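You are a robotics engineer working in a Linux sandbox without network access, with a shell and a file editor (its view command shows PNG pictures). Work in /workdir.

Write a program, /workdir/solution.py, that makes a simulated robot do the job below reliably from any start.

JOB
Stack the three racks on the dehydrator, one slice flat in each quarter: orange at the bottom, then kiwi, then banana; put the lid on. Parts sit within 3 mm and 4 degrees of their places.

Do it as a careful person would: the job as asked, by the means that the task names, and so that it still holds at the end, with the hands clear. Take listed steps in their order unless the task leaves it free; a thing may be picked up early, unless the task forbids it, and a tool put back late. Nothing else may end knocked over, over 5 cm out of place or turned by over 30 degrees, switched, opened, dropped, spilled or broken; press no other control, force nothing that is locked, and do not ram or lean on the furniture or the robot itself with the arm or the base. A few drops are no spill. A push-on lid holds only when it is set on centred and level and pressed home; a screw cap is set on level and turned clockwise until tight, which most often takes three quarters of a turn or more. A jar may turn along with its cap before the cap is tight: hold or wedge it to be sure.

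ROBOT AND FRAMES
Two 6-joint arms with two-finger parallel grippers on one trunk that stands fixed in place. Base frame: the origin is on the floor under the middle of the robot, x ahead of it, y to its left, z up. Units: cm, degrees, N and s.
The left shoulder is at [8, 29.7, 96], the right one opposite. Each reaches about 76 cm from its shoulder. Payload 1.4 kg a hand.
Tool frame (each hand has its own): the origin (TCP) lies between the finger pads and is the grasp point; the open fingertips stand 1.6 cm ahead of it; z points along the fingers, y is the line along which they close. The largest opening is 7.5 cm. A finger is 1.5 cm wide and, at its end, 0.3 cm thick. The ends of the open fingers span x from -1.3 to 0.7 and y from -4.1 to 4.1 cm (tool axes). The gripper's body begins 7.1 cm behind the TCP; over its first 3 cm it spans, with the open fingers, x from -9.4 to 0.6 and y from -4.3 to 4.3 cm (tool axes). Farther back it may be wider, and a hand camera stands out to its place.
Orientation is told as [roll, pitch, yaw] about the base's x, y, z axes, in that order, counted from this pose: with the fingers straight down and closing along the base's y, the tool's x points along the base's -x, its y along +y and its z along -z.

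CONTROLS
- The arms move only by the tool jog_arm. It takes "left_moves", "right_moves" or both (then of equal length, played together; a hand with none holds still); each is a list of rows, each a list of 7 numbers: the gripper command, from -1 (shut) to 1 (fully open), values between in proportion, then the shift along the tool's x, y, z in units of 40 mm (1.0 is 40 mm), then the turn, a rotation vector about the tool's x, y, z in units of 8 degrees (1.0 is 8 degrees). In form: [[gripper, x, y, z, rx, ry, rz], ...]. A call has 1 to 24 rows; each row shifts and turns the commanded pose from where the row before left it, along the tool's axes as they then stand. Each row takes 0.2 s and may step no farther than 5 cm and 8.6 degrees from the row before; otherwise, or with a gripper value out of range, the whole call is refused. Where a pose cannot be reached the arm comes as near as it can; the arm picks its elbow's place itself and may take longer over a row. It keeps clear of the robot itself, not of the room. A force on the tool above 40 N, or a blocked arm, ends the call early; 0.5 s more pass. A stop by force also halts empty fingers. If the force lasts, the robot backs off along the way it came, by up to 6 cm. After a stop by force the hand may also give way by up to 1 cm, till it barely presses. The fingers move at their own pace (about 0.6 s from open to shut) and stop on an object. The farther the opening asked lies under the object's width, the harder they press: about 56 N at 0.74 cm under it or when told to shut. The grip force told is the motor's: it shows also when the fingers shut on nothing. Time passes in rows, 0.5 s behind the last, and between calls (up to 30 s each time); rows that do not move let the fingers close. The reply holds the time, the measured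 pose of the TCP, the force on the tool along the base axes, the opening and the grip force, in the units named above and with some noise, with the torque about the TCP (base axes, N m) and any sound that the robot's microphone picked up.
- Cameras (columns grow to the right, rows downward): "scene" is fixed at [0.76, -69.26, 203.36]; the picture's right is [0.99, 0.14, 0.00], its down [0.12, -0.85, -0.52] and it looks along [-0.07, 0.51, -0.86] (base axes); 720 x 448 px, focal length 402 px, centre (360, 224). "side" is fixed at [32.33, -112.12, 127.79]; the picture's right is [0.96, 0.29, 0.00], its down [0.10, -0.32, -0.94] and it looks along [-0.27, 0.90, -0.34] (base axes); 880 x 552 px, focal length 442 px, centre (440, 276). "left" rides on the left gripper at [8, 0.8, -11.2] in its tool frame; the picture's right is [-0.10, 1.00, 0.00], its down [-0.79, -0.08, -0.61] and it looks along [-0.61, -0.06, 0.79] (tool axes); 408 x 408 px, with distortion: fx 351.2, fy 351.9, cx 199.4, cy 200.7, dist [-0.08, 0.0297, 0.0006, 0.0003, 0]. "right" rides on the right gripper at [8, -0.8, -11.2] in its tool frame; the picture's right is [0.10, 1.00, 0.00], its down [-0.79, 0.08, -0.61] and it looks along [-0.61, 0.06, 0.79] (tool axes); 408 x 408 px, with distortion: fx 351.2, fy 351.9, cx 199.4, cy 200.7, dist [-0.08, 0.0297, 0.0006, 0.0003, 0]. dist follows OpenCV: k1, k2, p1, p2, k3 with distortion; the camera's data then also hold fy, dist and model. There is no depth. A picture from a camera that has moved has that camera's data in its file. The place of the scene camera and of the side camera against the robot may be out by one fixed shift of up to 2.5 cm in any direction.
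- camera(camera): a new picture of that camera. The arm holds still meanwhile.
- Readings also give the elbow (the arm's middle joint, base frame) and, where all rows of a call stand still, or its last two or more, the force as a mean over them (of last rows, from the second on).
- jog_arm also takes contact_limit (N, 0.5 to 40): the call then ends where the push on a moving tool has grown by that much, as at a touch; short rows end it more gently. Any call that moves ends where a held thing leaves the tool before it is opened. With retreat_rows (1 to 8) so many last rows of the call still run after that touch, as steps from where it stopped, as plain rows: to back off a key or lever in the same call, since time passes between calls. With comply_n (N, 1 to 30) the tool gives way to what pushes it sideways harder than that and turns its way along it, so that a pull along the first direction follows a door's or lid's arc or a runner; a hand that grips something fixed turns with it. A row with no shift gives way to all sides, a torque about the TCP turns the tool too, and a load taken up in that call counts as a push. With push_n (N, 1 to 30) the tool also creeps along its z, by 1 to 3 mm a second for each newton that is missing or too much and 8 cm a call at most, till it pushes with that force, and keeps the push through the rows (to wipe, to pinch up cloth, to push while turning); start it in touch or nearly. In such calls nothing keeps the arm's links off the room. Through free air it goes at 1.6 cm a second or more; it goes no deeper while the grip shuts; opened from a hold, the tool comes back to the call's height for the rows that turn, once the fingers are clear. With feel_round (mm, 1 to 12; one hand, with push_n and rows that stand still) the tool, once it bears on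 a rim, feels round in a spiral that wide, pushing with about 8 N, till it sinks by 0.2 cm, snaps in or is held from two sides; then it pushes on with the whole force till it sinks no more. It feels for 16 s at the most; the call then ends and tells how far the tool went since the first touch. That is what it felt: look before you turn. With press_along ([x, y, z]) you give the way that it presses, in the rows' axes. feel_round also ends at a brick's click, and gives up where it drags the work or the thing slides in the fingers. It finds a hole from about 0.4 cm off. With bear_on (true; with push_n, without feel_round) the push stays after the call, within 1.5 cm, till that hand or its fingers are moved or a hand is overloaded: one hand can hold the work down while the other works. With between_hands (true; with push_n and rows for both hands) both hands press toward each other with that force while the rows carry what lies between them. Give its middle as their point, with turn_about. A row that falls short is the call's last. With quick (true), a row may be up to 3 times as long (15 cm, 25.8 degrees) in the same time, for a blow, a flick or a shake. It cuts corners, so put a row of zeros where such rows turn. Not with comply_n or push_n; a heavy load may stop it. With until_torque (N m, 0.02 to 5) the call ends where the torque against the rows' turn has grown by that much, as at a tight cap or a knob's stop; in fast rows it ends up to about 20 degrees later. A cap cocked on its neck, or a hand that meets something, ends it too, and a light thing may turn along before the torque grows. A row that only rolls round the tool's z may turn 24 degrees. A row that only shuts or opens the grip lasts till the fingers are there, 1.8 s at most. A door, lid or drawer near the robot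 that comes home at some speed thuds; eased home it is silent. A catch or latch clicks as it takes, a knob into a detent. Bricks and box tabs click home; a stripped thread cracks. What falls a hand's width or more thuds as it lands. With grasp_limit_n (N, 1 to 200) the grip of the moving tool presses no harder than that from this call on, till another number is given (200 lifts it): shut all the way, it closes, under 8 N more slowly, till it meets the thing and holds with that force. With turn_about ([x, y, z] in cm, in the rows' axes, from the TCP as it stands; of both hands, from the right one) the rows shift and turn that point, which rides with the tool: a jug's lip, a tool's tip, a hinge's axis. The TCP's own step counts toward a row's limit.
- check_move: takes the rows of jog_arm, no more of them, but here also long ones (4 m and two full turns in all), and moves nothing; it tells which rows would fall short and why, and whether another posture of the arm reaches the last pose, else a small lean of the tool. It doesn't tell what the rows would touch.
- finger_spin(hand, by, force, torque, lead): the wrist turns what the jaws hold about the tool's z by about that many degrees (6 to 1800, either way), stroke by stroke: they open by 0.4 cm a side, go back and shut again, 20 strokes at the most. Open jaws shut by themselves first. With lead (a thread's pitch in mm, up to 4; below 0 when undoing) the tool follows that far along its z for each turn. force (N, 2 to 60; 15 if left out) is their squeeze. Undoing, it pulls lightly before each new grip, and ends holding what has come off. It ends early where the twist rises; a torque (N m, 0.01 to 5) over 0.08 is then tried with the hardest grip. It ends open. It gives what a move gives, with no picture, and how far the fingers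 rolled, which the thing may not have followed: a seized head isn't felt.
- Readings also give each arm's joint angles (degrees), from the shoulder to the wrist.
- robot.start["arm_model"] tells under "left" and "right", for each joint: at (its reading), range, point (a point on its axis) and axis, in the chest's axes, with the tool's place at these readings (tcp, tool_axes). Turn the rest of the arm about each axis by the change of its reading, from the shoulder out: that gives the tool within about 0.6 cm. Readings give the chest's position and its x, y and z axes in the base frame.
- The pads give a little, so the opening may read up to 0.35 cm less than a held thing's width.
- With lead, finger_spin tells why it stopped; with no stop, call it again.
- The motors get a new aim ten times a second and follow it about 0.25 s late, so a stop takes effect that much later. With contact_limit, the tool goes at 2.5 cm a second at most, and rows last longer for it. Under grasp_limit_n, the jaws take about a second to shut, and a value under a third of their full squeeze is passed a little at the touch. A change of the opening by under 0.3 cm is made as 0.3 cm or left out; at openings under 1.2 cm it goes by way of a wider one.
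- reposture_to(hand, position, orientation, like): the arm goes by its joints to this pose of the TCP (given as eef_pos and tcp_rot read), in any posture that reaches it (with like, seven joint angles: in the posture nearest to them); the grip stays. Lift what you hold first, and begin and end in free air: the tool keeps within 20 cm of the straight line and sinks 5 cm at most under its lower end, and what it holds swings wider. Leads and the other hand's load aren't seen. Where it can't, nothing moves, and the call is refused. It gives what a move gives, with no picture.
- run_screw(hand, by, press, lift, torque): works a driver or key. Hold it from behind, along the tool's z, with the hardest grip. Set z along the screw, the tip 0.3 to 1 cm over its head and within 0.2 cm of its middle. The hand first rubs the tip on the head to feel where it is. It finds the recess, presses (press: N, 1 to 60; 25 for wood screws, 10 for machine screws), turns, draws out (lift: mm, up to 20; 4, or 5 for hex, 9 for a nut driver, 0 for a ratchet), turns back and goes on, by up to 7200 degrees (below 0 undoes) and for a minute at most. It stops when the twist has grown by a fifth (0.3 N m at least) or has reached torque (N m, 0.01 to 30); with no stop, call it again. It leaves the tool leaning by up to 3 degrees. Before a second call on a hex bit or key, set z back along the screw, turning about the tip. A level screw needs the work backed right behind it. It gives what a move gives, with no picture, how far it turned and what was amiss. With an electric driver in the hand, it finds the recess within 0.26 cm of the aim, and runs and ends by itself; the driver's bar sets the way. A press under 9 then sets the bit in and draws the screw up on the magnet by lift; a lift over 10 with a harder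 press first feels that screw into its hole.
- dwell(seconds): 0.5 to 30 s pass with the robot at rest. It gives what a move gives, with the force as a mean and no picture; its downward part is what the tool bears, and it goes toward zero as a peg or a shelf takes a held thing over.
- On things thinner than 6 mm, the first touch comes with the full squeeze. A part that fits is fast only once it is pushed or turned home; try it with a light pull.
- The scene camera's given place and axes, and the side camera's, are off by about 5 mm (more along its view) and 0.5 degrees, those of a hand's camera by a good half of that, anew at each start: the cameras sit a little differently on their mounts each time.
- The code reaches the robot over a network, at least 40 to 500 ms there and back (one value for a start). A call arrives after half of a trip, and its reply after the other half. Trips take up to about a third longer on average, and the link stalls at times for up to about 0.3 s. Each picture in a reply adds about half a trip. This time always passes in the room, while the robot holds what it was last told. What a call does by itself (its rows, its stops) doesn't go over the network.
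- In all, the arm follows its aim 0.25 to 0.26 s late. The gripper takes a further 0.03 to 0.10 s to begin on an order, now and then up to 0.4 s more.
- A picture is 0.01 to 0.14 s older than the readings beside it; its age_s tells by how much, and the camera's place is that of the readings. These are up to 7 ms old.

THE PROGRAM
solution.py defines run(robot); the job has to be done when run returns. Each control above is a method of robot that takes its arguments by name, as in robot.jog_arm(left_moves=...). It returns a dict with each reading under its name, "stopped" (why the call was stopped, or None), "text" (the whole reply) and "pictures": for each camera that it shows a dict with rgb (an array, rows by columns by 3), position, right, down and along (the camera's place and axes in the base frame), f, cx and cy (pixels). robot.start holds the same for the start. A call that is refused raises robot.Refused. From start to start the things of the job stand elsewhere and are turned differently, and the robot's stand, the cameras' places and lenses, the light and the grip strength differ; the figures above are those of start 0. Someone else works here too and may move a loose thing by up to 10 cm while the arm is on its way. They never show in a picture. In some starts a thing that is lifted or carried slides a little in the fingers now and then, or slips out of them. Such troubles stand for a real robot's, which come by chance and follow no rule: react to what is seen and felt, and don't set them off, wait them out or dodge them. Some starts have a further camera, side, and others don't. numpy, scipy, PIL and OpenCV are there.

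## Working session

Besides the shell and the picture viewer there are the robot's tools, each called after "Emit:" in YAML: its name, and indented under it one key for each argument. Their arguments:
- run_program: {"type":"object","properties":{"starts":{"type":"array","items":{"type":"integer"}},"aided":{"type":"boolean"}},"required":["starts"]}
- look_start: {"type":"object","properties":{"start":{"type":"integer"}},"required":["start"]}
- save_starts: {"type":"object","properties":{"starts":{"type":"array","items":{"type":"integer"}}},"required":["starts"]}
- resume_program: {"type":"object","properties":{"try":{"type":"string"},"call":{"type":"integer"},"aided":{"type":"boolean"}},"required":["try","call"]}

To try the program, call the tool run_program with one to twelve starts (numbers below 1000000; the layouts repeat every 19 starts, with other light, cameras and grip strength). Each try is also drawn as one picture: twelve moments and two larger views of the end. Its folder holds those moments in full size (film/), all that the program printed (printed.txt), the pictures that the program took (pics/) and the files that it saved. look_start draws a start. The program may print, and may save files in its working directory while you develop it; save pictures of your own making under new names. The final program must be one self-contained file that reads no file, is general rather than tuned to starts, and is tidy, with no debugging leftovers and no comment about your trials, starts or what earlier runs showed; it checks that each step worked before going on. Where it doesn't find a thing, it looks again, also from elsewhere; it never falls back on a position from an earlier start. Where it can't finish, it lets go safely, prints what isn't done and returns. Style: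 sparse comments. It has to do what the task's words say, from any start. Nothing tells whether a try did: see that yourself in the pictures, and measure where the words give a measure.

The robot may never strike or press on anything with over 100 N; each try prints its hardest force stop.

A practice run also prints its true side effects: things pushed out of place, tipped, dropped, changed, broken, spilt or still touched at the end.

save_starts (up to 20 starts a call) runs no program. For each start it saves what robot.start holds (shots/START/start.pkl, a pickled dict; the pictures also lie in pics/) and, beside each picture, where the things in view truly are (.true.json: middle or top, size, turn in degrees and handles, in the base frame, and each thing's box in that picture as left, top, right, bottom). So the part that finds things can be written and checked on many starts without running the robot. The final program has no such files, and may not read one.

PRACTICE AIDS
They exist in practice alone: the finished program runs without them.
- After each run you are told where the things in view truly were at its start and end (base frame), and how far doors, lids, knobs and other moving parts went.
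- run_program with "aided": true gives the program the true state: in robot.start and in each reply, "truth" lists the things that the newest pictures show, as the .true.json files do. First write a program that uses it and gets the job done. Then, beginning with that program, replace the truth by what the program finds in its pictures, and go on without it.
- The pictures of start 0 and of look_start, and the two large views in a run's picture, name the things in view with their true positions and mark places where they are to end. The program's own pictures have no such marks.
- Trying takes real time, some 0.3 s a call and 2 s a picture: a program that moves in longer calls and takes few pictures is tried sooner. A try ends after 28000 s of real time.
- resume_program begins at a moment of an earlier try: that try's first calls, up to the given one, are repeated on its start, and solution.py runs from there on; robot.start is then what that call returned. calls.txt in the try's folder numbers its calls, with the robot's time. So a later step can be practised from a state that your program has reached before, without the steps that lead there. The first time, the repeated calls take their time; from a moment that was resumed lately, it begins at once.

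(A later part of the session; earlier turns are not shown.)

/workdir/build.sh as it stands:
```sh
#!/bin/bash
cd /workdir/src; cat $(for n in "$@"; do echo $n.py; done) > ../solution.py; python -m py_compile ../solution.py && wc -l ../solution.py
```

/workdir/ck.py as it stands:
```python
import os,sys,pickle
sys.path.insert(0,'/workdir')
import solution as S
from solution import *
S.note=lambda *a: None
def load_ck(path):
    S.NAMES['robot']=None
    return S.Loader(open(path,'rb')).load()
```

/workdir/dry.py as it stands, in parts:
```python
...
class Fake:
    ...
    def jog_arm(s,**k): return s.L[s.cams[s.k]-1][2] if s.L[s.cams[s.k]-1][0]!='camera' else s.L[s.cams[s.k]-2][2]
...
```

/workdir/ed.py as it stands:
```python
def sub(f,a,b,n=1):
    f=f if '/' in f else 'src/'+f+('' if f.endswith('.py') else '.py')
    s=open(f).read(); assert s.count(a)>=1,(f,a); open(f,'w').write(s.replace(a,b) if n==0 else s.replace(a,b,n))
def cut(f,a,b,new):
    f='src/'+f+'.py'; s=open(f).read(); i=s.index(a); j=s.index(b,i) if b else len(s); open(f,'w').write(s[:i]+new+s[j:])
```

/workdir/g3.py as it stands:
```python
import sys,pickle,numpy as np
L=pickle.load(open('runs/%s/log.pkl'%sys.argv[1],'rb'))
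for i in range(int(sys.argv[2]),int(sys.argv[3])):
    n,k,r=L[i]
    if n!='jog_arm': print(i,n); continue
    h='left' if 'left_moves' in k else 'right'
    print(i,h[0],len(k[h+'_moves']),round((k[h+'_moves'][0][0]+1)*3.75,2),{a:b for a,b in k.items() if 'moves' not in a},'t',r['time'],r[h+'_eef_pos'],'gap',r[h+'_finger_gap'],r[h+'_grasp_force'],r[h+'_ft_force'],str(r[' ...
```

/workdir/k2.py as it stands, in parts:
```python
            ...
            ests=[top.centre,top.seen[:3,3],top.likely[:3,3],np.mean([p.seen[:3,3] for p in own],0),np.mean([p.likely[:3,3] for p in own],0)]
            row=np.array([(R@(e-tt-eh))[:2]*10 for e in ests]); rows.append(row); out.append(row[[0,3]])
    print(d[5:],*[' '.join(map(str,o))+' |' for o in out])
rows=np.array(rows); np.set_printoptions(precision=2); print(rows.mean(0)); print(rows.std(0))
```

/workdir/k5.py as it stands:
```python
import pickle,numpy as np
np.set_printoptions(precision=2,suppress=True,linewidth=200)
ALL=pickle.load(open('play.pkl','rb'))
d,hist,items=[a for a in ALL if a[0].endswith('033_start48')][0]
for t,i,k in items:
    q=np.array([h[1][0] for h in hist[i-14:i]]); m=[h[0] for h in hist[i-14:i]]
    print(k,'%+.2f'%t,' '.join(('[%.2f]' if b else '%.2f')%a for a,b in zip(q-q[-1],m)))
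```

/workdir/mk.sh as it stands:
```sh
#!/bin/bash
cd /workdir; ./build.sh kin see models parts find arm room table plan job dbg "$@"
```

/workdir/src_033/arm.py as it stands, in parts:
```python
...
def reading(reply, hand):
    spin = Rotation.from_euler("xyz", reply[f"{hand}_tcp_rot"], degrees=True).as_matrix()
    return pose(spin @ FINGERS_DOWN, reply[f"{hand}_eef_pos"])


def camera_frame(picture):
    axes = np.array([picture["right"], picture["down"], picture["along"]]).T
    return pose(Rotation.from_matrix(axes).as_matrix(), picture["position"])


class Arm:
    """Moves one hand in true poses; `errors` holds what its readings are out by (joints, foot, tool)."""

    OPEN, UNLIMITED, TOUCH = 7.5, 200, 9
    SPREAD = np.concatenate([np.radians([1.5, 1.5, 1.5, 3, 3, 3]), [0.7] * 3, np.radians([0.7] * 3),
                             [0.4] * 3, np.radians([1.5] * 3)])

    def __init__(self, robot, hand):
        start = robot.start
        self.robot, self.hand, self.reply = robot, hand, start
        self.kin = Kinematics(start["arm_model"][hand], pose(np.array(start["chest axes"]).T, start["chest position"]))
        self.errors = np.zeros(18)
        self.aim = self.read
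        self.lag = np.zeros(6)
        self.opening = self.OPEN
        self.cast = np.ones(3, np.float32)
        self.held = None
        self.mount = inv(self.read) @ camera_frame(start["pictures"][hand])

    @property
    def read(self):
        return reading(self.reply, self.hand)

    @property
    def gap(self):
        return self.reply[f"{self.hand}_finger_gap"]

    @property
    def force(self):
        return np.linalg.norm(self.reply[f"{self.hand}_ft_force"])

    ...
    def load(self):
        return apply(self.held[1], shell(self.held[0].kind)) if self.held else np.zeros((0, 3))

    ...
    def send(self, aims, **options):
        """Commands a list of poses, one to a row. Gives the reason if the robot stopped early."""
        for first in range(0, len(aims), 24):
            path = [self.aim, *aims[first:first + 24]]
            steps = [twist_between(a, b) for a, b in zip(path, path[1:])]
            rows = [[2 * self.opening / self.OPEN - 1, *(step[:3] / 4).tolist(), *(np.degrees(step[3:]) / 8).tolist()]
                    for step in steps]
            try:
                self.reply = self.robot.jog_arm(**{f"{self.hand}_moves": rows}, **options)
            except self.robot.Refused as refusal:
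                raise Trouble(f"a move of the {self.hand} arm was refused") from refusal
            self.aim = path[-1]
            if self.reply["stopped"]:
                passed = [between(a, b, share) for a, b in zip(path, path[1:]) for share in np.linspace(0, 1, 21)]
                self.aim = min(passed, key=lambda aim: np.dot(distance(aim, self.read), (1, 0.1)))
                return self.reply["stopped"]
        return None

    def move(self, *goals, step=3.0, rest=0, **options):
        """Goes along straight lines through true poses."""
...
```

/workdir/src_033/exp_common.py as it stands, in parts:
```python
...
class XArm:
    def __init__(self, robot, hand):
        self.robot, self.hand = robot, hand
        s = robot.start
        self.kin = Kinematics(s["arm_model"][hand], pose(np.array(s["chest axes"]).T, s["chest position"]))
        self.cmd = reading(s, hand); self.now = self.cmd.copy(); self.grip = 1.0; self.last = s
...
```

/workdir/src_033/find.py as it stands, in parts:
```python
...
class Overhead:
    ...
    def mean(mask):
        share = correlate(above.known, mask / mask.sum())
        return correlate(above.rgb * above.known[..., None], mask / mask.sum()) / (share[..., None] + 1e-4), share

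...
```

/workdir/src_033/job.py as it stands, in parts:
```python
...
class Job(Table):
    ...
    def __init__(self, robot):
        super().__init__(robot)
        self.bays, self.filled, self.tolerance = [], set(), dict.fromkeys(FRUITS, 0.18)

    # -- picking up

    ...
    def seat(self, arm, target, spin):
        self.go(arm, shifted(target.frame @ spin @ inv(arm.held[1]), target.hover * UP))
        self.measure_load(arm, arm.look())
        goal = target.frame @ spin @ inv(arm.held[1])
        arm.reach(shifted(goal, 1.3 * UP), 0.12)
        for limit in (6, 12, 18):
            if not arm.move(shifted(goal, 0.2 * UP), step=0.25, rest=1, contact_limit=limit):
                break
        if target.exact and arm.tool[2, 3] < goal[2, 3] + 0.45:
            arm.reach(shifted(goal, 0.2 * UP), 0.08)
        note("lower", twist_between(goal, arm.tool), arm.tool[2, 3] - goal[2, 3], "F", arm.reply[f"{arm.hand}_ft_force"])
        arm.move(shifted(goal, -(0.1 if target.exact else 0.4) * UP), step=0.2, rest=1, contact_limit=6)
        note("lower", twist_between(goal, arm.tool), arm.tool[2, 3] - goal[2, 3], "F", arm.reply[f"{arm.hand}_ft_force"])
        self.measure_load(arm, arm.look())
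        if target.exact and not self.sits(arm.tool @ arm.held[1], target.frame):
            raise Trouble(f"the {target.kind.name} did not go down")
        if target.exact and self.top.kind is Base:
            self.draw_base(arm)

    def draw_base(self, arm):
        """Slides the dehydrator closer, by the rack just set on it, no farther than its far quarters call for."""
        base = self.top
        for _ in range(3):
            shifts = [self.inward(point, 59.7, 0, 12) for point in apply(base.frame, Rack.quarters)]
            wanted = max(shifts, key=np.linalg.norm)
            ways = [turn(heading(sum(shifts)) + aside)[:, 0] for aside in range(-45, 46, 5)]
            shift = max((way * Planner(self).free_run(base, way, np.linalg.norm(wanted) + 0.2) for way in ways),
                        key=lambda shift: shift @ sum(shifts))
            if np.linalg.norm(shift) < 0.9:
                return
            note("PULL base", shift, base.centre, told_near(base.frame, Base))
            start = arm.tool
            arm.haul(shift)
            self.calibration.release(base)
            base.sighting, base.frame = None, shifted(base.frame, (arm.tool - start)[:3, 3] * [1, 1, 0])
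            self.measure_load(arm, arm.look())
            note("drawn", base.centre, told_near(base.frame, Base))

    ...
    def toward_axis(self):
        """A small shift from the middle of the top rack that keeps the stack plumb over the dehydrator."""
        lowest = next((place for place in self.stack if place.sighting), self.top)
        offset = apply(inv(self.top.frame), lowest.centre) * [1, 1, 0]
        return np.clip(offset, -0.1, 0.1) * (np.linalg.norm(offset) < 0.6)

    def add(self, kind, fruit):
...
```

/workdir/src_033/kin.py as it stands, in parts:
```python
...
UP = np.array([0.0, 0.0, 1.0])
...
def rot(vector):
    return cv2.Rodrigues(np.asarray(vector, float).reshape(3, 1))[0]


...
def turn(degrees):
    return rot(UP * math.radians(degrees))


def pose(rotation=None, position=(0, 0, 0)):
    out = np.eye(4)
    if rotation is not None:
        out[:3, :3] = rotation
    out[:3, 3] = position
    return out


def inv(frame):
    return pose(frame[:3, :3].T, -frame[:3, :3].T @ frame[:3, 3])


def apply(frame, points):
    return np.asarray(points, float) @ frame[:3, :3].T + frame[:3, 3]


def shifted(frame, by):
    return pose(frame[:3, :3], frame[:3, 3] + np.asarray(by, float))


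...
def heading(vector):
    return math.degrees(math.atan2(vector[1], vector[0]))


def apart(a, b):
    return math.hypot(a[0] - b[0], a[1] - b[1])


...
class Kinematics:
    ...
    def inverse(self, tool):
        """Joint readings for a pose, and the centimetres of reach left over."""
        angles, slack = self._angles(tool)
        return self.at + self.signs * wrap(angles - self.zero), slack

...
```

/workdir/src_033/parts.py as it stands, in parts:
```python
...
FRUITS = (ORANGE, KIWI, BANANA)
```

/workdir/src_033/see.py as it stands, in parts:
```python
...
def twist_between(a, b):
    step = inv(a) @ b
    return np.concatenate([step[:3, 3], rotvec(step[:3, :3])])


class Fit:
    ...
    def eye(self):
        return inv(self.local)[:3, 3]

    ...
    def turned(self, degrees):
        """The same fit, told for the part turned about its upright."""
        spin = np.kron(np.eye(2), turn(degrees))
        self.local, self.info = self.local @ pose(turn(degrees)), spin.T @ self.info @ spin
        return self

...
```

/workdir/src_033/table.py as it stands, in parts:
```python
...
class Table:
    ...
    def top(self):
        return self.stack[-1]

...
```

```bash
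cd /workdir && sed -i 's/^for t,i,k in items:/for t,i,k in items[1:]:/' k5.py && sed -i 's/i-14:i/max(0,i-11):i/g' k5.py && python3 k5.py
```

```text
0 -0.10 [6.99] 6.42 5.75 4.98 4.12 3.18 2.16 1.07 -0.08 -0.08 [0.00]
0 -0.09 -2.61 [-2.53] -2.15 -1.81 -1.45 -1.06 -0.66 -0.23 0.21 0.21 [0.00]
0 +0.08 6.61 5.78 4.94 4.10 3.24 2.38 1.51 0.64 -0.23 -0.23 [0.00]
0 -0.03 [-9.63] -8.52 -7.40 -6.24 -5.04 -3.82 -2.58 -1.30 -0.01 -0.01 [0.00]
0 +0.06 -21.73 -18.61 -15.50 -12.38 -9.26 -6.15 -3.03 0.09 [-0.02] -0.02 [0.00]
0 +0.03 -21.58 -18.47 -15.37 -12.27 -9.17 -6.06 -2.96 0.15 [-0.13] -0.13 [0.00]
1 +0.02 0.13 [0.12] 0.15 0.18 0.18 [0.09] -0.02 -0.08 -0.10 -0.10 [0.00]
1 +0.06 0.24 0.24 [0.15] 0.05 -0.01 -0.03 -0.03 [0.07] -0.01 -0.01 [0.00]
1 -0.17 -1.59 -1.09 -1.09 -1.09 [-1.44] -1.08 -0.73 -0.38 -0.04 -0.04 [0.00]
1 +0.13 6.11 3.72 1.32 1.32 [1.41] 1.06 0.72 0.38 0.04 0.04 [0.00]
1 +0.05 0.04 0.04 [0.08] 0.08 [0.06] 0.06 0.05 0.05 0.05 0.05 [0.00]
1 -0.04 -9.11 [-9.17] -7.76 -6.37 -5.01 -3.69 -2.40 -1.16 0.04 0.04 [0.00]
1 -0.11 -3.30 -3.30 [-3.34] -2.73 -2.12 -1.54 -0.98 -0.44 0.07 0.07 [0.00]
2 -0.11 -1.54 -1.54 -1.55 -1.55 [-1.53] -0.98 -0.54 -0.18 0.09 0.09 [0.00]
2 -0.12 -1.81 [-1.80] -1.25 -0.81 -0.45 -0.18 -0.18 [-0.27] -0.08 -0.08 [0.00]
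2 +0.14 6.16 3.68 1.20 1.21 1.21 [1.03] 0.60 0.18 -0.24 -0.24 [0.00]
2 +0.20 6.73 4.10 1.46 1.46 1.46 [1.32] 0.85 0.39 -0.07 -0.07 [0.00]
2 +0.01 0.04 0.04 [-0.02] -0.02 [0.02] 0.01 0.00 -0.00 -0.01 -0.01 [0.00]
2 -0.14 [-3.26] -2.97 -2.63 -2.28 -1.90 -1.49 -1.05 -0.57 -0.06 -0.06 [0.00]
2 -0.07 -4.86 -4.86 [-4.81] -3.94 -3.09 -2.25 -1.41 -0.57 0.26 0.26 [0.00]
2 +0.10 5.02 [4.76] 4.23 3.74 3.16 2.49 1.73 0.88 -0.04 -0.04 [0.00]
2 -0.14 [0.28] 0.27 0.26 -1.28 -1.28 [-1.19] -0.75 -0.31 0.13 0.13 [0.00]
2 +0.12 1.14 1.12 1.12 [1.07] 0.77 0.57 0.38 0.18 -0.02 -0.02 [0.00]
2 -0.08 -4.91 -4.91 [-4.89] -4.09 -3.24 -2.40 -1.55 -0.71 0.13 0.13 [0.00]
2 +0.19 4.19 5.03 5.03 [4.90] 3.78 2.82 1.85 0.89 -0.09 -0.09 [0.00]
2 -0.07 [-0.02] -0.03 -1.31 -1.31 [-1.19] -0.85 -0.52 -0.19 0.14 0.14 [0.00]
2 -0.15 [-2.43] -2.23 -2.00 -1.74 -1.44 -1.11 -0.73 -0.31 0.17 0.17 [0.00]
3 +0.08 3.22 3.19 3.19 [3.18] 2.36 1.62 0.96 0.40 -0.06 -0.06 [0.00]
3 +0.08 [3.35] 2.53 1.79 1.13 0.57 0.11 0.11 [0.17] -0.05 -0.05 [0.00]
3 +0.10 5.87 3.74 1.60 1.61 1.61 [1.54] 1.01 0.47 -0.05 -0.05 [0.00]
3 +0.03 0.17 0.17 [0.23] 0.23 [0.17] 0.15 0.13 0.12 0.10 0.10 [0.00]
3 +0.08 9.32 6.70 4.08 1.46 1.46 [1.23] 0.79 0.36 -0.07 -0.07 [0.00]
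3 +0.15 4.51 1.51 1.52 [1.49] 1.49 [1.46] 0.96 0.47 -0.01 -0.01 [0.00]
3 +0.09 0.10 0.10 [0.05] 0.05 [0.06] 0.05 0.03 0.02 0.00 0.00 [0.00]
3 -0.21 -2.35 [-2.35] -2.14 -1.89 -1.61 -1.31 -0.97 -0.58 -0.14 -0.14 [0.00]
3 -0.12 -6.66 -6.66 [-6.52] -5.32 -4.20 -3.08 -1.97 -0.86 0.25 0.25 [0.00]
3 +0.04 -21.80 -18.71 -15.63 -12.55 -9.47 -6.39 -3.32 -0.24 [-0.04] -0.04 [0.00]
3 -0.09 [-6.65] -6.65 [-6.61] -5.38 -4.28 -3.18 -2.09 -1.00 0.08 0.08 [0.00]
```

```bash
cd /workdir && cat > k5.py <<'E'
import pickle,numpy as np
np.set_printoptions(precision=3,suppress=True,linewidth=200)
ALL=pickle.load(open('play.pkl','rb'))
def states(hist,W,mode):
    h=hist[0][1][0]; out=[]; pend=[]
    for m,q in hist:
        q=q[0]
        if m==0: pend.append(q)
        else:
            if mode and pend:
                for p in pend:
                    if abs(p-pend[-1])>mode: h=np.clip(h,p-pend[-1]+q-W,p-pend[-1]+q+W)
            pend=[]; h=np.clip(h,q-W,q+W)
        out.append((q-h)/W)
    return out
for mode in (0,0.3,1):
  for W in (0.05,0.08,0.12,0.2):
    res=[];co=[];r0=[]
    for d,hist,items in ALL:
        S=states(hist,W,mode); y=np.array([t for t,i,k in items]); A=np.array([[S[i-1],*np.eye(5)[k]] for t,i,k in items])
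        x=np.linalg.lstsq(A,y,rcond=None)[0]; res+=list(y-A@x); co.append(x[0]); r0+=list(y)
    print(mode,W,'%.3f -> %.3f'%(np.std(r0),np.std(res)),'coef %.3f sd %.3f'%(np.mean(co),np.std(co)))
E
python3 k5.py
```

```text
0 0.05 0.105 -> 0.075 coef -0.080 sd 0.014
0 0.08 0.105 -> 0.073 coef -0.083 sd 0.014
0 0.12 0.105 -> 0.072 coef -0.086 sd 0.014
0 0.2 0.105 -> 0.073 coef -0.087 sd 0.015
0.3 0.05 0.105 -> 0.074 coef -0.081 sd 0.014
0.3 0.08 0.105 -> 0.072 coef -0.083 sd 0.014
0.3 0.12 0.105 -> 0.071 coef -0.086 sd 0.014
0.3 0.2 0.105 -> 0.073 coef -0.086 sd 0.014
1 0.05 0.105 -> 0.075 coef -0.080 sd 0.014
1 0.08 0.105 -> 0.073 coef -0.083 sd 0.014
1 0.12 0.105 -> 0.072 coef -0.086 sd 0.014
1 0.2 0.105 -> 0.073 coef -0.087 sd 0.015
```

```bash
cd /workdir && python3 - <<'E'
s=open('k2.py').read()
s=s.replace("            row=np.array","""            h=None
            for n,k,x in L[:call+1]:
                if 'left_eef_pos' in x:
                    q=job.left.kin.inverse(reading(x,'left'))[0][0]; h=q if h is None else np.clip(h,q-.1,q+.1)
            ST.append(((q-h)/.1,np.degrees((R@(top.centre-tt-eh))[1]/apart(tt,job.left.kin.foot)),len(job.stack)))
            row=np.array""").replace("rows=[]","rows=[];ST=[]").replace("    print(d[5:]","    0 and print(d[5:]")
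s+="""
ST=np.array(ST); print(np.histogram(ST[:,0],5)); A=np.c_[ST[:,0],np.eye(4)[ST[:,2].astype(int)][:,1:]]; x=np.linalg.lstsq(A,ST[:,1],rcond=None)[0]; print(x*100,ST[:,1].std(),(ST[:,1]-A@x).std())
"""
open('k6.py','w').write(s)
E
python3 k6.py 28 29 33
```

```text
[[ 0.06  0.05]
 [-0.13 -0.06]
 [-0.09 -0.06]
 [ 0.12  0.02]
 [ 0.15  0.01]]
[[0.53 0.78]
 [0.6  1.08]
 [0.66 1.07]
 [0.53 0.75]
 [0.53 0.75]]
(array([20, 15,  8, 22, 40]), array([-1. , -0.6, -0.2,  0.2,  0.6,  1. ]))
[ 7.09 -4.51  1.54  0.77] 0.10025831677569236 0.08297414966324433
```

```bash
cd /workdir && for f in $(grep -l "PULL base" runs/0{27,28,29,30,31,32,33}*/notes.txt); do echo $f; grep -A60 "PULL base" $f | grep "PULL base\|sits" | head -3 | cut -c1-150; done; cat > k7.py <<'E'
from ck import *
import glob
np.set_printoptions(precision=3,suppress=True)
D=[]
for d in sorted(glob.glob('runs/033_start*'))[:6]:
    L=pickle.load(open(d+'/log.pkl','rb')); M=inv(reading(L[0][2],'left'))@camera_frame(L[0][2]['pictures']['left'])
    for n,k,x in L:
        if n=='camera' and k['camera']=='left': D.append(twist_between(last,camera_frame(x['pictures']['left'])@inv(M))); keys=list(x)
        elif 'left_moves' in k or n=='start': last=reading(x,'left')
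D=np.array(D); print(keys, D.std(0)[:3]*10, np.degrees(D.std(0)[3:]), abs(D).max(0)[:3]*10)
E
python3 k7.py
```

```text
runs/027_start12/notes.txt
[88 153 p30] PULL base [-3.46 -0.52  0.  ] [57.97  2.63 81.34] T[56.8, 2.7, 78.2] 87 t0
[106 170 p32] sits [ 0.29 -0.27  0.09] [0.1  0.08 0.07 0.09] T[54.1, 2.6, 83.8] 87 t0 T[54.2, 2.6, 78.2] 87 t0
runs/028_start31/notes.txt
[78 162 p28] PULL base [-3.46 -0.5   0.  ] [57.99  2.58 80.93] T[56.8, 2.7, 78.2] 87 t0
[96 182 p30] sits [-0.02 -0.07  0.09] [0.1  0.09 0.09 0.1 ] T[53.7, 2.4, 83.8] 87 t0 T[53.9, 2.5, 78.2] 87 t0
runs/030_start3/notes.txt
[154 295 p57] PULL base [-3.32  1.12  0.  ] [63.69  9.07 81.25] T[64.0, 9.3, 78.2] 89 t0
[164 305 p59] sits [ 0.09 -0.25  0.09] [0.07 0.07 0.1  0.1 ] T[63.9, 9.4, 83.8] 89 t0 T[64.0, 9.3, 78.2] 89 t0
runs/031_start3/notes.txt
[23 179 p3] PULL base [-7.07  2.5   0.  ] [63.76  8.99 80.98] T[64.0, 9.3, 78.2] 89 t0
[65 223 p6] sits [ 0.14 -0.39  0.06] [0.08 0.07 0.04 0.06] T[57.5, 11.5, 83.8] 87 t0 T[57.6, 11.4, 78.2] 87 t0
runs/032_start14/notes.txt
[168 301 p46] PULL base [-4.78  1.45  0.  ] [62.37 12.93 81.41] T[62.9, 13.3, 78.2] 0 t0
[203 338 p49] sits [ 0.12 -0.34  0.03] [0.02 0.03 0.03 0.03] T[58.6, 14.5, 83.8] 0 t0 T[58.7, 14.4, 78.2] 0 t0
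[250 409 p59] sits [ 0.03 -0.05  0.11] [0.13 0.14 0.08 0.07] T[58.6, 14.3, 87.1] 0 t0 T[58.7, 14.4, 78.2] 0 t0
runs/033_start50/notes.txt
[83 188 p30] PULL base [-2.95 -0.52  0.  ] [58.1   2.55 80.89] T[56.8, 2.7, 78.2] 87 t0
[108 217 p33] sits [-0.05 -0.2   0.07] [0.09 0.07 0.06 0.08] T[54.5, 2.5, 83.8] 87 t0 T[54.6, 2.6, 78.2] 87 t0
['stopped', 'text', 'taken', 'truth', 'pictures'] [0.21  0.206 0.192] [0.048 0.045 0.038] [0.937 0.926 0.68 ]
```

```bash
cd /workdir && cat src/kin.py | sed -n 1,158p; grep -n "reply\b" src/dbg.py dry.py | head -20; cat dry.py
```

```text
import collections
import copy
import functools
import itertools
import math

import cv2
import numpy as np
from scipy import ndimage, optimize
from scipy.spatial.transform import Rotation

UP = np.array([0.0, 0.0, 1.0])
FINGERS_DOWN = np.diag([-1.0, 1.0, -1.0])


# ---------------------------------------------------------------- geometry

def rot(vector):
    return cv2.Rodrigues(np.asarray(vector, float).reshape(3, 1))[0]


def rotvec(matrix):
    return Rotation.from_matrix(matrix).as_rotvec()


def turn(degrees):
    return rot(UP * math.radians(degrees))


def pose(rotation=None, position=(0, 0, 0)):
    out = np.eye(4)
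    if rotation is not None:
        out[:3, :3] = rotation
    out[:3, 3] = position
    return out


def inv(frame):
    return pose(frame[:3, :3].T, -frame[:3, :3].T @ frame[:3, 3])


def apply(frame, points):
    return np.asarray(points, float) @ frame[:3, :3].T + frame[:3, 3]


def shifted(frame, by):
    return pose(frame[:3, :3], frame[:3, 3] + np.asarray(by, float))


def wrap(angle, period=360.0):
    return (angle + period / 2) % period - period / 2


def heading(vector):
    return math.degrees(math.atan2(vector[1], vector[0]))


def apart(a, b):
    return math.hypot(a[0] - b[0], a[1] - b[1])


def tilt(frame):
    return math.degrees(math.acos(min(frame[2, 2], 1.0)))


def levelled(frame):
    return pose(turn(heading(frame[:3, 0])), frame[:3, 3])


def on_ray(eye, point, height):
    """Where the ray from an eye through a point has that height."""
    return eye + (point - eye) * (height - eye[2]) / (point[2] - eye[2])


def tool_pose(position, yaw, lean):
    """Fingers leaning from straight down toward the heading `yaw`, closing level."""
    return pose(turn(yaw) @ rot([0, -math.radians(lean), 0]) @ FINGERS_DOWN, position)


def between(a, b, share):
    spin = rotvec(a[:3, :3].T @ b[:3, :3])
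    return pose(a[:3, :3] @ rot(spin * share), a[:3, 3] + share * (b[:3, 3] - a[:3, 3]))


def distance(a, b):
    """Centimetres and degrees between two poses."""
    angle = np.linalg.norm(rotvec(a[:3, :3].T @ b[:3, :3]))
    return float(np.linalg.norm(a[:3, 3] - b[:3, 3])), math.degrees(angle)


class Kinematics:
    """Closed-form model of one arm: a swivel, three parallel joints and a two-axis wrist."""

    JOINTS = [0, 1, 3, 4, 5, 6]

    def __init__(self, model, chest):
        def column(name):
            return np.array([model[name][j] for j in self.JOINTS], float)

        self.at, self.range = column("at"), column("range")
        self.points = apply(chest, column("point"))
        axes = column("axis") @ chest[:3, :3].T
        self.axes = axes / np.linalg.norm(axes, axis=1, keepdims=True)
        tool = Rotation.from_matrix(np.array(model["tool_axes"]).T).as_matrix()
        self.home = chest @ pose(tool, model["tcp"])
        self.foot = self.points[0]
        self.wrist = apply(inv(self.home), self._wrist_centre())
        self.shoulder_out = np.linalg.norm((self.points[1] - self.foot)[:2])
        self.upper, self.fore = np.linalg.norm(np.diff(self.points[1:4], axis=0), axis=1)
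        self.link = np.linalg.norm(self._wrist_centre() - self.points[3])
        self.signs = np.sign([self.axes[0][2], 1, 1, 1, 1, 1])
        self.zero = self._angles(self.home)[0]
        for j in range(1, 6):
            nudged = self._angles(self.forward(self.at + np.eye(6)[j]))[0]
            self.signs[j] = np.sign(wrap(nudged[j] - self.zero[j]))

    def _wrist_centre(self):
        return self.points[4] + self.axes[4] * ((self.points[5] - self.points[4]) @ self.axes[4])

    def frames(self, joints):
        out, frame = [], np.eye(4)
        for point, axis, angle in zip(self.points, self.axes, np.radians(joints - self.at)):
            spin = rot(axis * angle)
            frame = frame @ pose(spin, point - spin @ point)
            out.append(frame)
        return out

    def forward(self, joints):
        return self.frames(joints)[-1] @ self.home

    def _angles(self, tool):
        centre = apply(tool, self.wrist)
        swivel = heading(centre - self.foot)
        local = turn(-swivel) @ tool[:3, :3]
        along = local[:, 2]
        side = math.asin(np.clip(along[1], -1, 1))
        pitch = math.atan2(along[0], -along[2])
        radial = np.array([math.cos(pitch), 0, math.sin(pitch)])
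        roll = math.atan2(radial @ local[:, 1], -radial @ local[:, 0])
        out = np.linalg.norm((centre - self.foot)[:2]) - self.shoulder_out - self.link * math.sin(pitch)
        up = centre[2] - self.points[1][2] + self.link * math.cos(pitch)
        span = math.hypot(out, up)
        cosine = (span ** 2 - self.upper ** 2 - self.fore ** 2) / (2 * self.upper * self.fore)
        bend = math.acos(np.clip(cosine, -1, 1))
        lift = math.atan2(up, out) + math.atan2(self.fore * math.sin(bend), self.upper + self.fore * math.cos(bend))
        angles = [swivel, *np.degrees([lift, bend, pitch - lift + bend, side, roll])]
        return np.array(angles), self.upper + self.fore - span

    def inverse(self, tool):
        """Joint readings for a pose, and the centimetres of reach left over."""
        angles, slack = self._angles(tool)
        return self.at + self.signs * wrap(angles - self.zero), slack

    def margin(self, tool):
        """How far a pose lies inside the workspace, in centimetres or fifths of degrees."""
        joints, slack = self.inverse(tool)
        room = np.minimum(joints - self.range[:, 0], self.range[:, 1] - joints).min()
        return min(slack, room / 5)
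"""replays a logged survey, then plans the whole job with parts teleported"""
from ck import *
from tools import log
import time
class Fake:
    def __init__(s,run): s.L=log(run); s.start=s.L[0][2]; s.cams=[i for i,l in enumerate(s.L) if l[0]=='camera']; s.k=0
    def jog_arm(s,**k): return s.L[s.cams[s.k]-1][2] if s.L[s.cams[s.k]-1][0]!='camera' else s.L[s.cams[s.k]-2][2]
    def camera(s,camera): s.k+=1; return s.L[s.cams[s.k-1]][2]
run=(int(sys.argv[1]),int(sys.argv[2])); t0=time.time()
S.note=lambda *a: a[0]=='tray' and print(*a)
f='cache/s%d.pkl'%run[1]
if not os.path.exists(f):
    j=Job(Fake(run)); j.survey(); j.shots={}
    for a in j.arms: a.robot=None
    S.Saver(open(f,'wb')).dump(j)
j=load_ck(f); j.tolerance=dict.fromkeys(FRUITS,.18); j.shots={a:[] for a in j.arms}; print(run,[len(j.all(k)) for k in (Rack,Lid,*FRUITS)],np.unique([round(p.height-p.kind.origin,1) for p in j.slices()]),'%.0fs'%(time.time()-t0))
Arm.tool=property(lambda a:a.at); Arm.gap=property(lambda a:a.opening)
for a in j.arms: a.at=j.station(a,50 if a is j.left else -50,27,25,0)
out=[]
def travel(s,arm,path): arm.at=path[-1]
def carry(s,m):
    arm,part,t=m.arm,m.part,m.target; k=part.kind; out.append('%s%s%d%s(%.1f)'%(k.name[0],arm.hand[0].upper(),m.lean,''if t.exact else 's' if t.support is s.tray else 'T%.0f,%.0f'%tuple(t.centre[:2]),m.merit))
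    g=grasp_on(k,part.frame,m.yaw,m.lean); arm.opening=opening_for(k,m.cramped); s.go(arm,backed(g,6))
    assert s.room(part,m.cramped and s.tray).clearance(arm,g,arm.opening)>.1
    if not isinstance(k,Fruit): s.bays.append(Place(k,part.frame))
    arm.held=part,inv(g)@part.frame@pose(turn(m.yaw*isinstance(k,Fruit))); s.forget(part); arm.at=shifted(g,1.5*UP); arm.opening=k.width
    spin=s.put_yaw(arm,t); h=shifted(t.frame@spin@inv(arm.held[1]),t.hover*UP); b=heading(t.centre-arm.kin.foot)
    s.go(arm,shifted(h,(2.5*turn(b)@[-.6,math.copysign(.8,wrap(heading(part.centre-arm.kin.foot)-b)),0]+UP)*isinstance(k,Fruit)*t.exact))
    part.height,part.sighting=t.place().height,None; part.put(t.frame); part.in_rack=t.local[:3,3] if t.exact and isinstance(k,Fruit) else None; arm.held=None; arm.at=shifted(h,.5*UP)
    if t.exact and s.top.kind is Base:
        arm.haul=lambda sh:(out.append('BASE%s'%sh[:2]),setattr(arm,'at',shifted(arm.at,sh)),part.put(shifted(part.frame,sh))); s.draw_base(arm)
    s.loose.append(part)
    if t.exact and isinstance(k,Fruit) and sum(s.over_stack(p.centre) for p in s.all(k))==4:
        P=Planner(s); out.append('[%s]'%' '.join('%.0f'%(getattr(P.move(p,Target(k,s.top,pose(None,p.in_rack))),'merit',-9)) for p in s.all(k)))
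def draw(s,p): out.append('PULL'+p.part.kind.name[0]); p.part.frame=shifted(p.part.frame,(p.end-p.start)[:3,3]*[.85,.85,0]); p.part.sighting=None
Job.search=lambda *a:None
S.told_near=S.true_offset=lambda *a:0
Job.travel=travel; Job.carry=carry; Job.draw_closer=draw; Job.check_top=Job.measure_load=lambda *a:None; Job.glimpse=Job.revisit=lambda *a:True; Arm.look=lambda a:None
try:
    for kind,fruit in LAYERS:
        for _ in range(14):
            if j.add(kind,fruit): break
except Trouble as t: out.append('TROUBLE %s'%t)
print(*out,'%.0fs'%(time.time()-t0))
from top import top,save
save('top%d'%run[1],top(j,run))
```

```bash
cd /workdir && python3 - <<'E'
from ed import *
sub('arm','''    OPEN, UNLIMITED, TOUCH = 7.5, 200, 9
''','''    OPEN, UNLIMITED, TOUCH, SLACK = 7.5, 200, 9, 0.09
''',1)
sub('arm','''        self.robot, self.hand, self.reply = robot, hand, start
''','''        self.robot, self.hand = robot, hand
''',1)
sub('arm','''        self.errors = np.zeros(18)
        self.aim = self.read
''','''        self.errors = np.zeros(18)
        self.swivel = self.kin.inverse(reading(start, hand))[0][0]
        self.take_in(start)
        self.aim = self.read
''',1)
sub('arm','''    @property
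    def read(self):
        return reading(self.reply, self.hand)
''','''    def take_in(self, reply):
        """Keeps the readings; the first joint trails its motor by its slack, whichever way that last turned."""
        read, foot = reading(reply, self.hand), pose(None, self.kin.foot)
        motor = self.kin.inverse(read)[0][0]
        self.swivel = np.clip(self.swivel, motor - self.SLACK, motor + self.SLACK)
        trail = pose(rot(self.kin.axes[0] * math.radians(self.swivel - motor)))
        self.reply, self.read = reply, foot @ trail @ inv(foot) @ read
''',1)
sub('arm','''                self.reply = self.robot.jog_arm(**{f"{self.hand}_moves": rows}, **options)
''','''                self.take_in(self.robot.jog_arm(**{f"{self.hand}_moves": rows}, **options))
''',1)
sub('job','''dict.fromkeys(FRUITS, 0.18)
''','''dict.fromkeys(FRUITS, 0.18)
        self.drag = np.zeros(3)
''',1)
sub('job','''            base.sighting, base.frame = None, shifted(base.frame, (arm.tool - start)[:3, 3] * [1, 1, 0])
''','''            base.sighting, base.frame = None, shifted(base.frame, (arm.tool - start)[:3, 3] * [1, 1, 0])
            self.drag = 0.11 * shift / np.linalg.norm(shift)
''',1)
sub('job','''        offset = apply(inv(self.top.frame), lowest.centre) * [1, 1, 0]
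        return np.clip(offset, -0.1, 0.1) * (np.linalg.norm(offset) < 0.6)
''','''        offset = apply(inv(self.top.frame), lowest.centre - self.drag * (lowest.kind is Rack)) * [1, 1, 0]
        return np.clip(offset, -0.17, 0.17) * (np.linalg.norm(offset) < 0.6)
''',1)
sub('job','''        arm.move(shifted(goal, -(0.1 if target.exact else 0.4) * UP), step=0.2, rest=1, contact_limit=6)
''','''        # The soft arm slides outward as it bears down.
        press = turn(heading(target.centre - arm.kin.foot)) @ [-0.07, 0, -0.1 if target.exact else -0.4]
        arm.move(shifted(goal, press), step=0.2, rest=1, contact_limit=6)
''',1)
E
grep -n "\.reply *=\|\.reply, " src/{arm,table,job,dbg,plan,room}.py; ./mk.sh; python3 - <<'E'
import sys; sys.path.insert(0,'/workdir')
from ck import *
L=pickle.load(open('runs/033_start48/log.pkl','rb'))
class R: start=L[0][2]
np.set_printoptions(precision=3,suppress=True)
for h in ('left','right'):
    a=Arm(R,h); p=None
    for n,k,x in [l for l in L if h+'_moves' in l[1]][5:11]:
        a.take_in(x); r=reading(x,h); print(h,'heading %.1f corr %.3f'%(heading(r[:3,3]-a.kin.foot),heading(a.read[:3,3]-a.kin.foot)-heading(r[:3,3]-a.kin.foot)))
E
```

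```text
src/arm.py:46:        self.reply, self.read = reply, foot @ trail @ inv(foot) @ read
2346 ../solution.py
left heading 50.9 corr -0.090
left heading -24.5 corr 0.090
left heading -24.5 corr 0.090
left heading -25.1 corr 0.090
left heading -0.3 corr -0.090
left heading 25.0 corr -0.090
right heading -28.1 corr -0.090
right heading -49.8 corr 0.090
right heading 25.7 corr -0.090
right heading 25.7 corr -0.090
right heading 0.4 corr 0.090
right heading -24.6 corr 0.090
```

```bash
cd /workdir && python3 g3.py 033_start39 624 640 | cut -c1-220; sed -n '/^\[6[0-6][0-9] /p' runs/033_start39/notes.txt | cut -c1-170 | sed -n 8,40p
```

```text
624 camera
625 l 4 5.52 {'contact_limit': 8} t 1044.6 [49.4, 2.62, 80.65] gap 5.56 0.0 [-2.3, 1.2, 0.6] None
626 l 4 5.52 {'contact_limit': 8} t 1046.2 [49.94, 2.49, 79.01] gap 5.56 0.0 [-1.9, 1.2, 0.1] None
627 l 2 5.52 {'contact_limit': 8} t 1047.2 [49.94, 2.48, 78.88] gap 5.56 0.0 [-2.0, 1.6, 0.0] None
628 l 2 3.52 {'grasp_limit_n': 200} t 1048.5 [50.04, 2.42, 78.86] gap 3.57 0.1 [0.0, -0.6, 0.4] None
629 l 2 1.42 {'grasp_limit_n': 30} t 1049.7 [50.06, 2.44, 78.84] gap 3.07 27.1 [-0.2, -0.7, 1.2] None
630 l 2 1.42 {} t 1050.8 [49.95, 2.52, 79.8] gap 3.07 27.0 [0.4, 0.1, -2.8] None
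631 l 22 1.42 {} t 1052.7 [50.23, 2.64, 89.16] gap 1.62 0.1 [0.2, -1.0, -0.6] stopped in row 6 (left hand): the held thing left the tool; the commanded pose is now the measured one
632 l 1 1.42 {} t 1054.1 [50.22, 2.6, 89.13] gap 1.3 0.0 [-1.4, 0.9, -0.9] None
633 l 1 1.42 {} t 1054.9 [50.22, 2.6, 89.13] gap 1.3 0.1 [-0.1, 1.3, 0.0] None
634 l 1 1.42 {} t 1055.8 [50.22, 2.6, 89.13] gap 1.3 0.0 [-1.2, 1.0, -0.5] None
635 l 1 2.8 {} t 1056.9 [50.24, 2.6, 89.16] gap 2.81 0.1 [0.5, -0.7, -0.4] None
636 l 5 7.5 {'grasp_limit_n': 200} t 1058.8 [48.59, 4.54, 84.82] gap 7.46 0.1 [-1.8, 1.9, -0.8] None
637 camera
638 l 16 7.5 {'grasp_limit_n': 200} t 1063.0 [46.96, 28.41, 98.83] gap 7.46 0.1 [2.5, -0.4, 0.6] None
639 camera
[622 1036 p130] MOVE lid left 7.61 lean 16 [49.47  3.2  76.03] to [49.83 27.79 93.23]  True
[624 1042 p131] seen lid [-0.1  0.4 -0.7  0.  -0.2  0. ] None
[627 1047 p131] at grasp [ 0.4  0.   0.2 -0.  -0.   0.2] lag [ 0.5 -0.1  1.1 -0.  -0.   0.2] F [-2.0, 1.6, 0.0]
[631 1053 p131] STOP stopped in row 6 (left hand): the held thing left the tool; the commanded pose is now the measured one
[631 1053 p131] TROUBLE the left arm was stopped on its way
[634 1056 p131] lost lid [49.42  3.41 88.82]
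[635 1057 p131] ck
[637 1059 p132] askew lid [49.72  3.11 76.03] 0.09
[639 1063 p133] FINAL [-1.06 -0.34] [-0.57 -0.71] [0.25 0.23] [0.56 0.2 ]
[639 1063 p133] MOVE lid left 7.23 lean 16 [49.72  3.11 76.03] to [49.84 27.78 93.23]  True
[642 1070 p134] seen lid [ 1.5 -0.6  4.5 -0.1 -0.1 -0.1] None
[647 1078 p134] at grasp [-0.2  0.2 -1.1 -0.3  0.1  0. ] lag [ 1.3 -2.2  2.2 -0.2  0.2 -0.2] F [0.9, 0.2, 0.2]
[653 1089 p135] load 0.93 62 [-0.5  0.9  3.7 -0.5  0.2  3.9] None 26.30
[657 1095 p135] lower [-0.8  0.5 -1.6  0.  -0.2  0.1] 0.18 F [2.2, -0.5, -0.7]
[658 1096 p135] lower [-0.1  0.3 -0.8  0.  -0.3  0.2] 0.08 F [3.3, -0.2, 1.6]
[659 1096 p136] load 0.96 64 [-0.   0.   0.   0.1  0.1  0. ] None 26.30
[659 1096 p136] sits [-0.02  0.03  0.08] [0.08 0.06 0.08 0.11] T[50.7, 27.8, 90.4] 1 t0 T[50.6, 27.7, 78.2] 1 t0
[661 1099 p136] ck
[665 1102 p138] sits [ 0.01  0.26 -0.11] [-0.13 -0.07 -0.08 -0.14] T[50.7, 27.8, 90.4] 1 t0 T[50.6, 27.7, 78.2] 1 t0
[665 1102 p138] DONE
```

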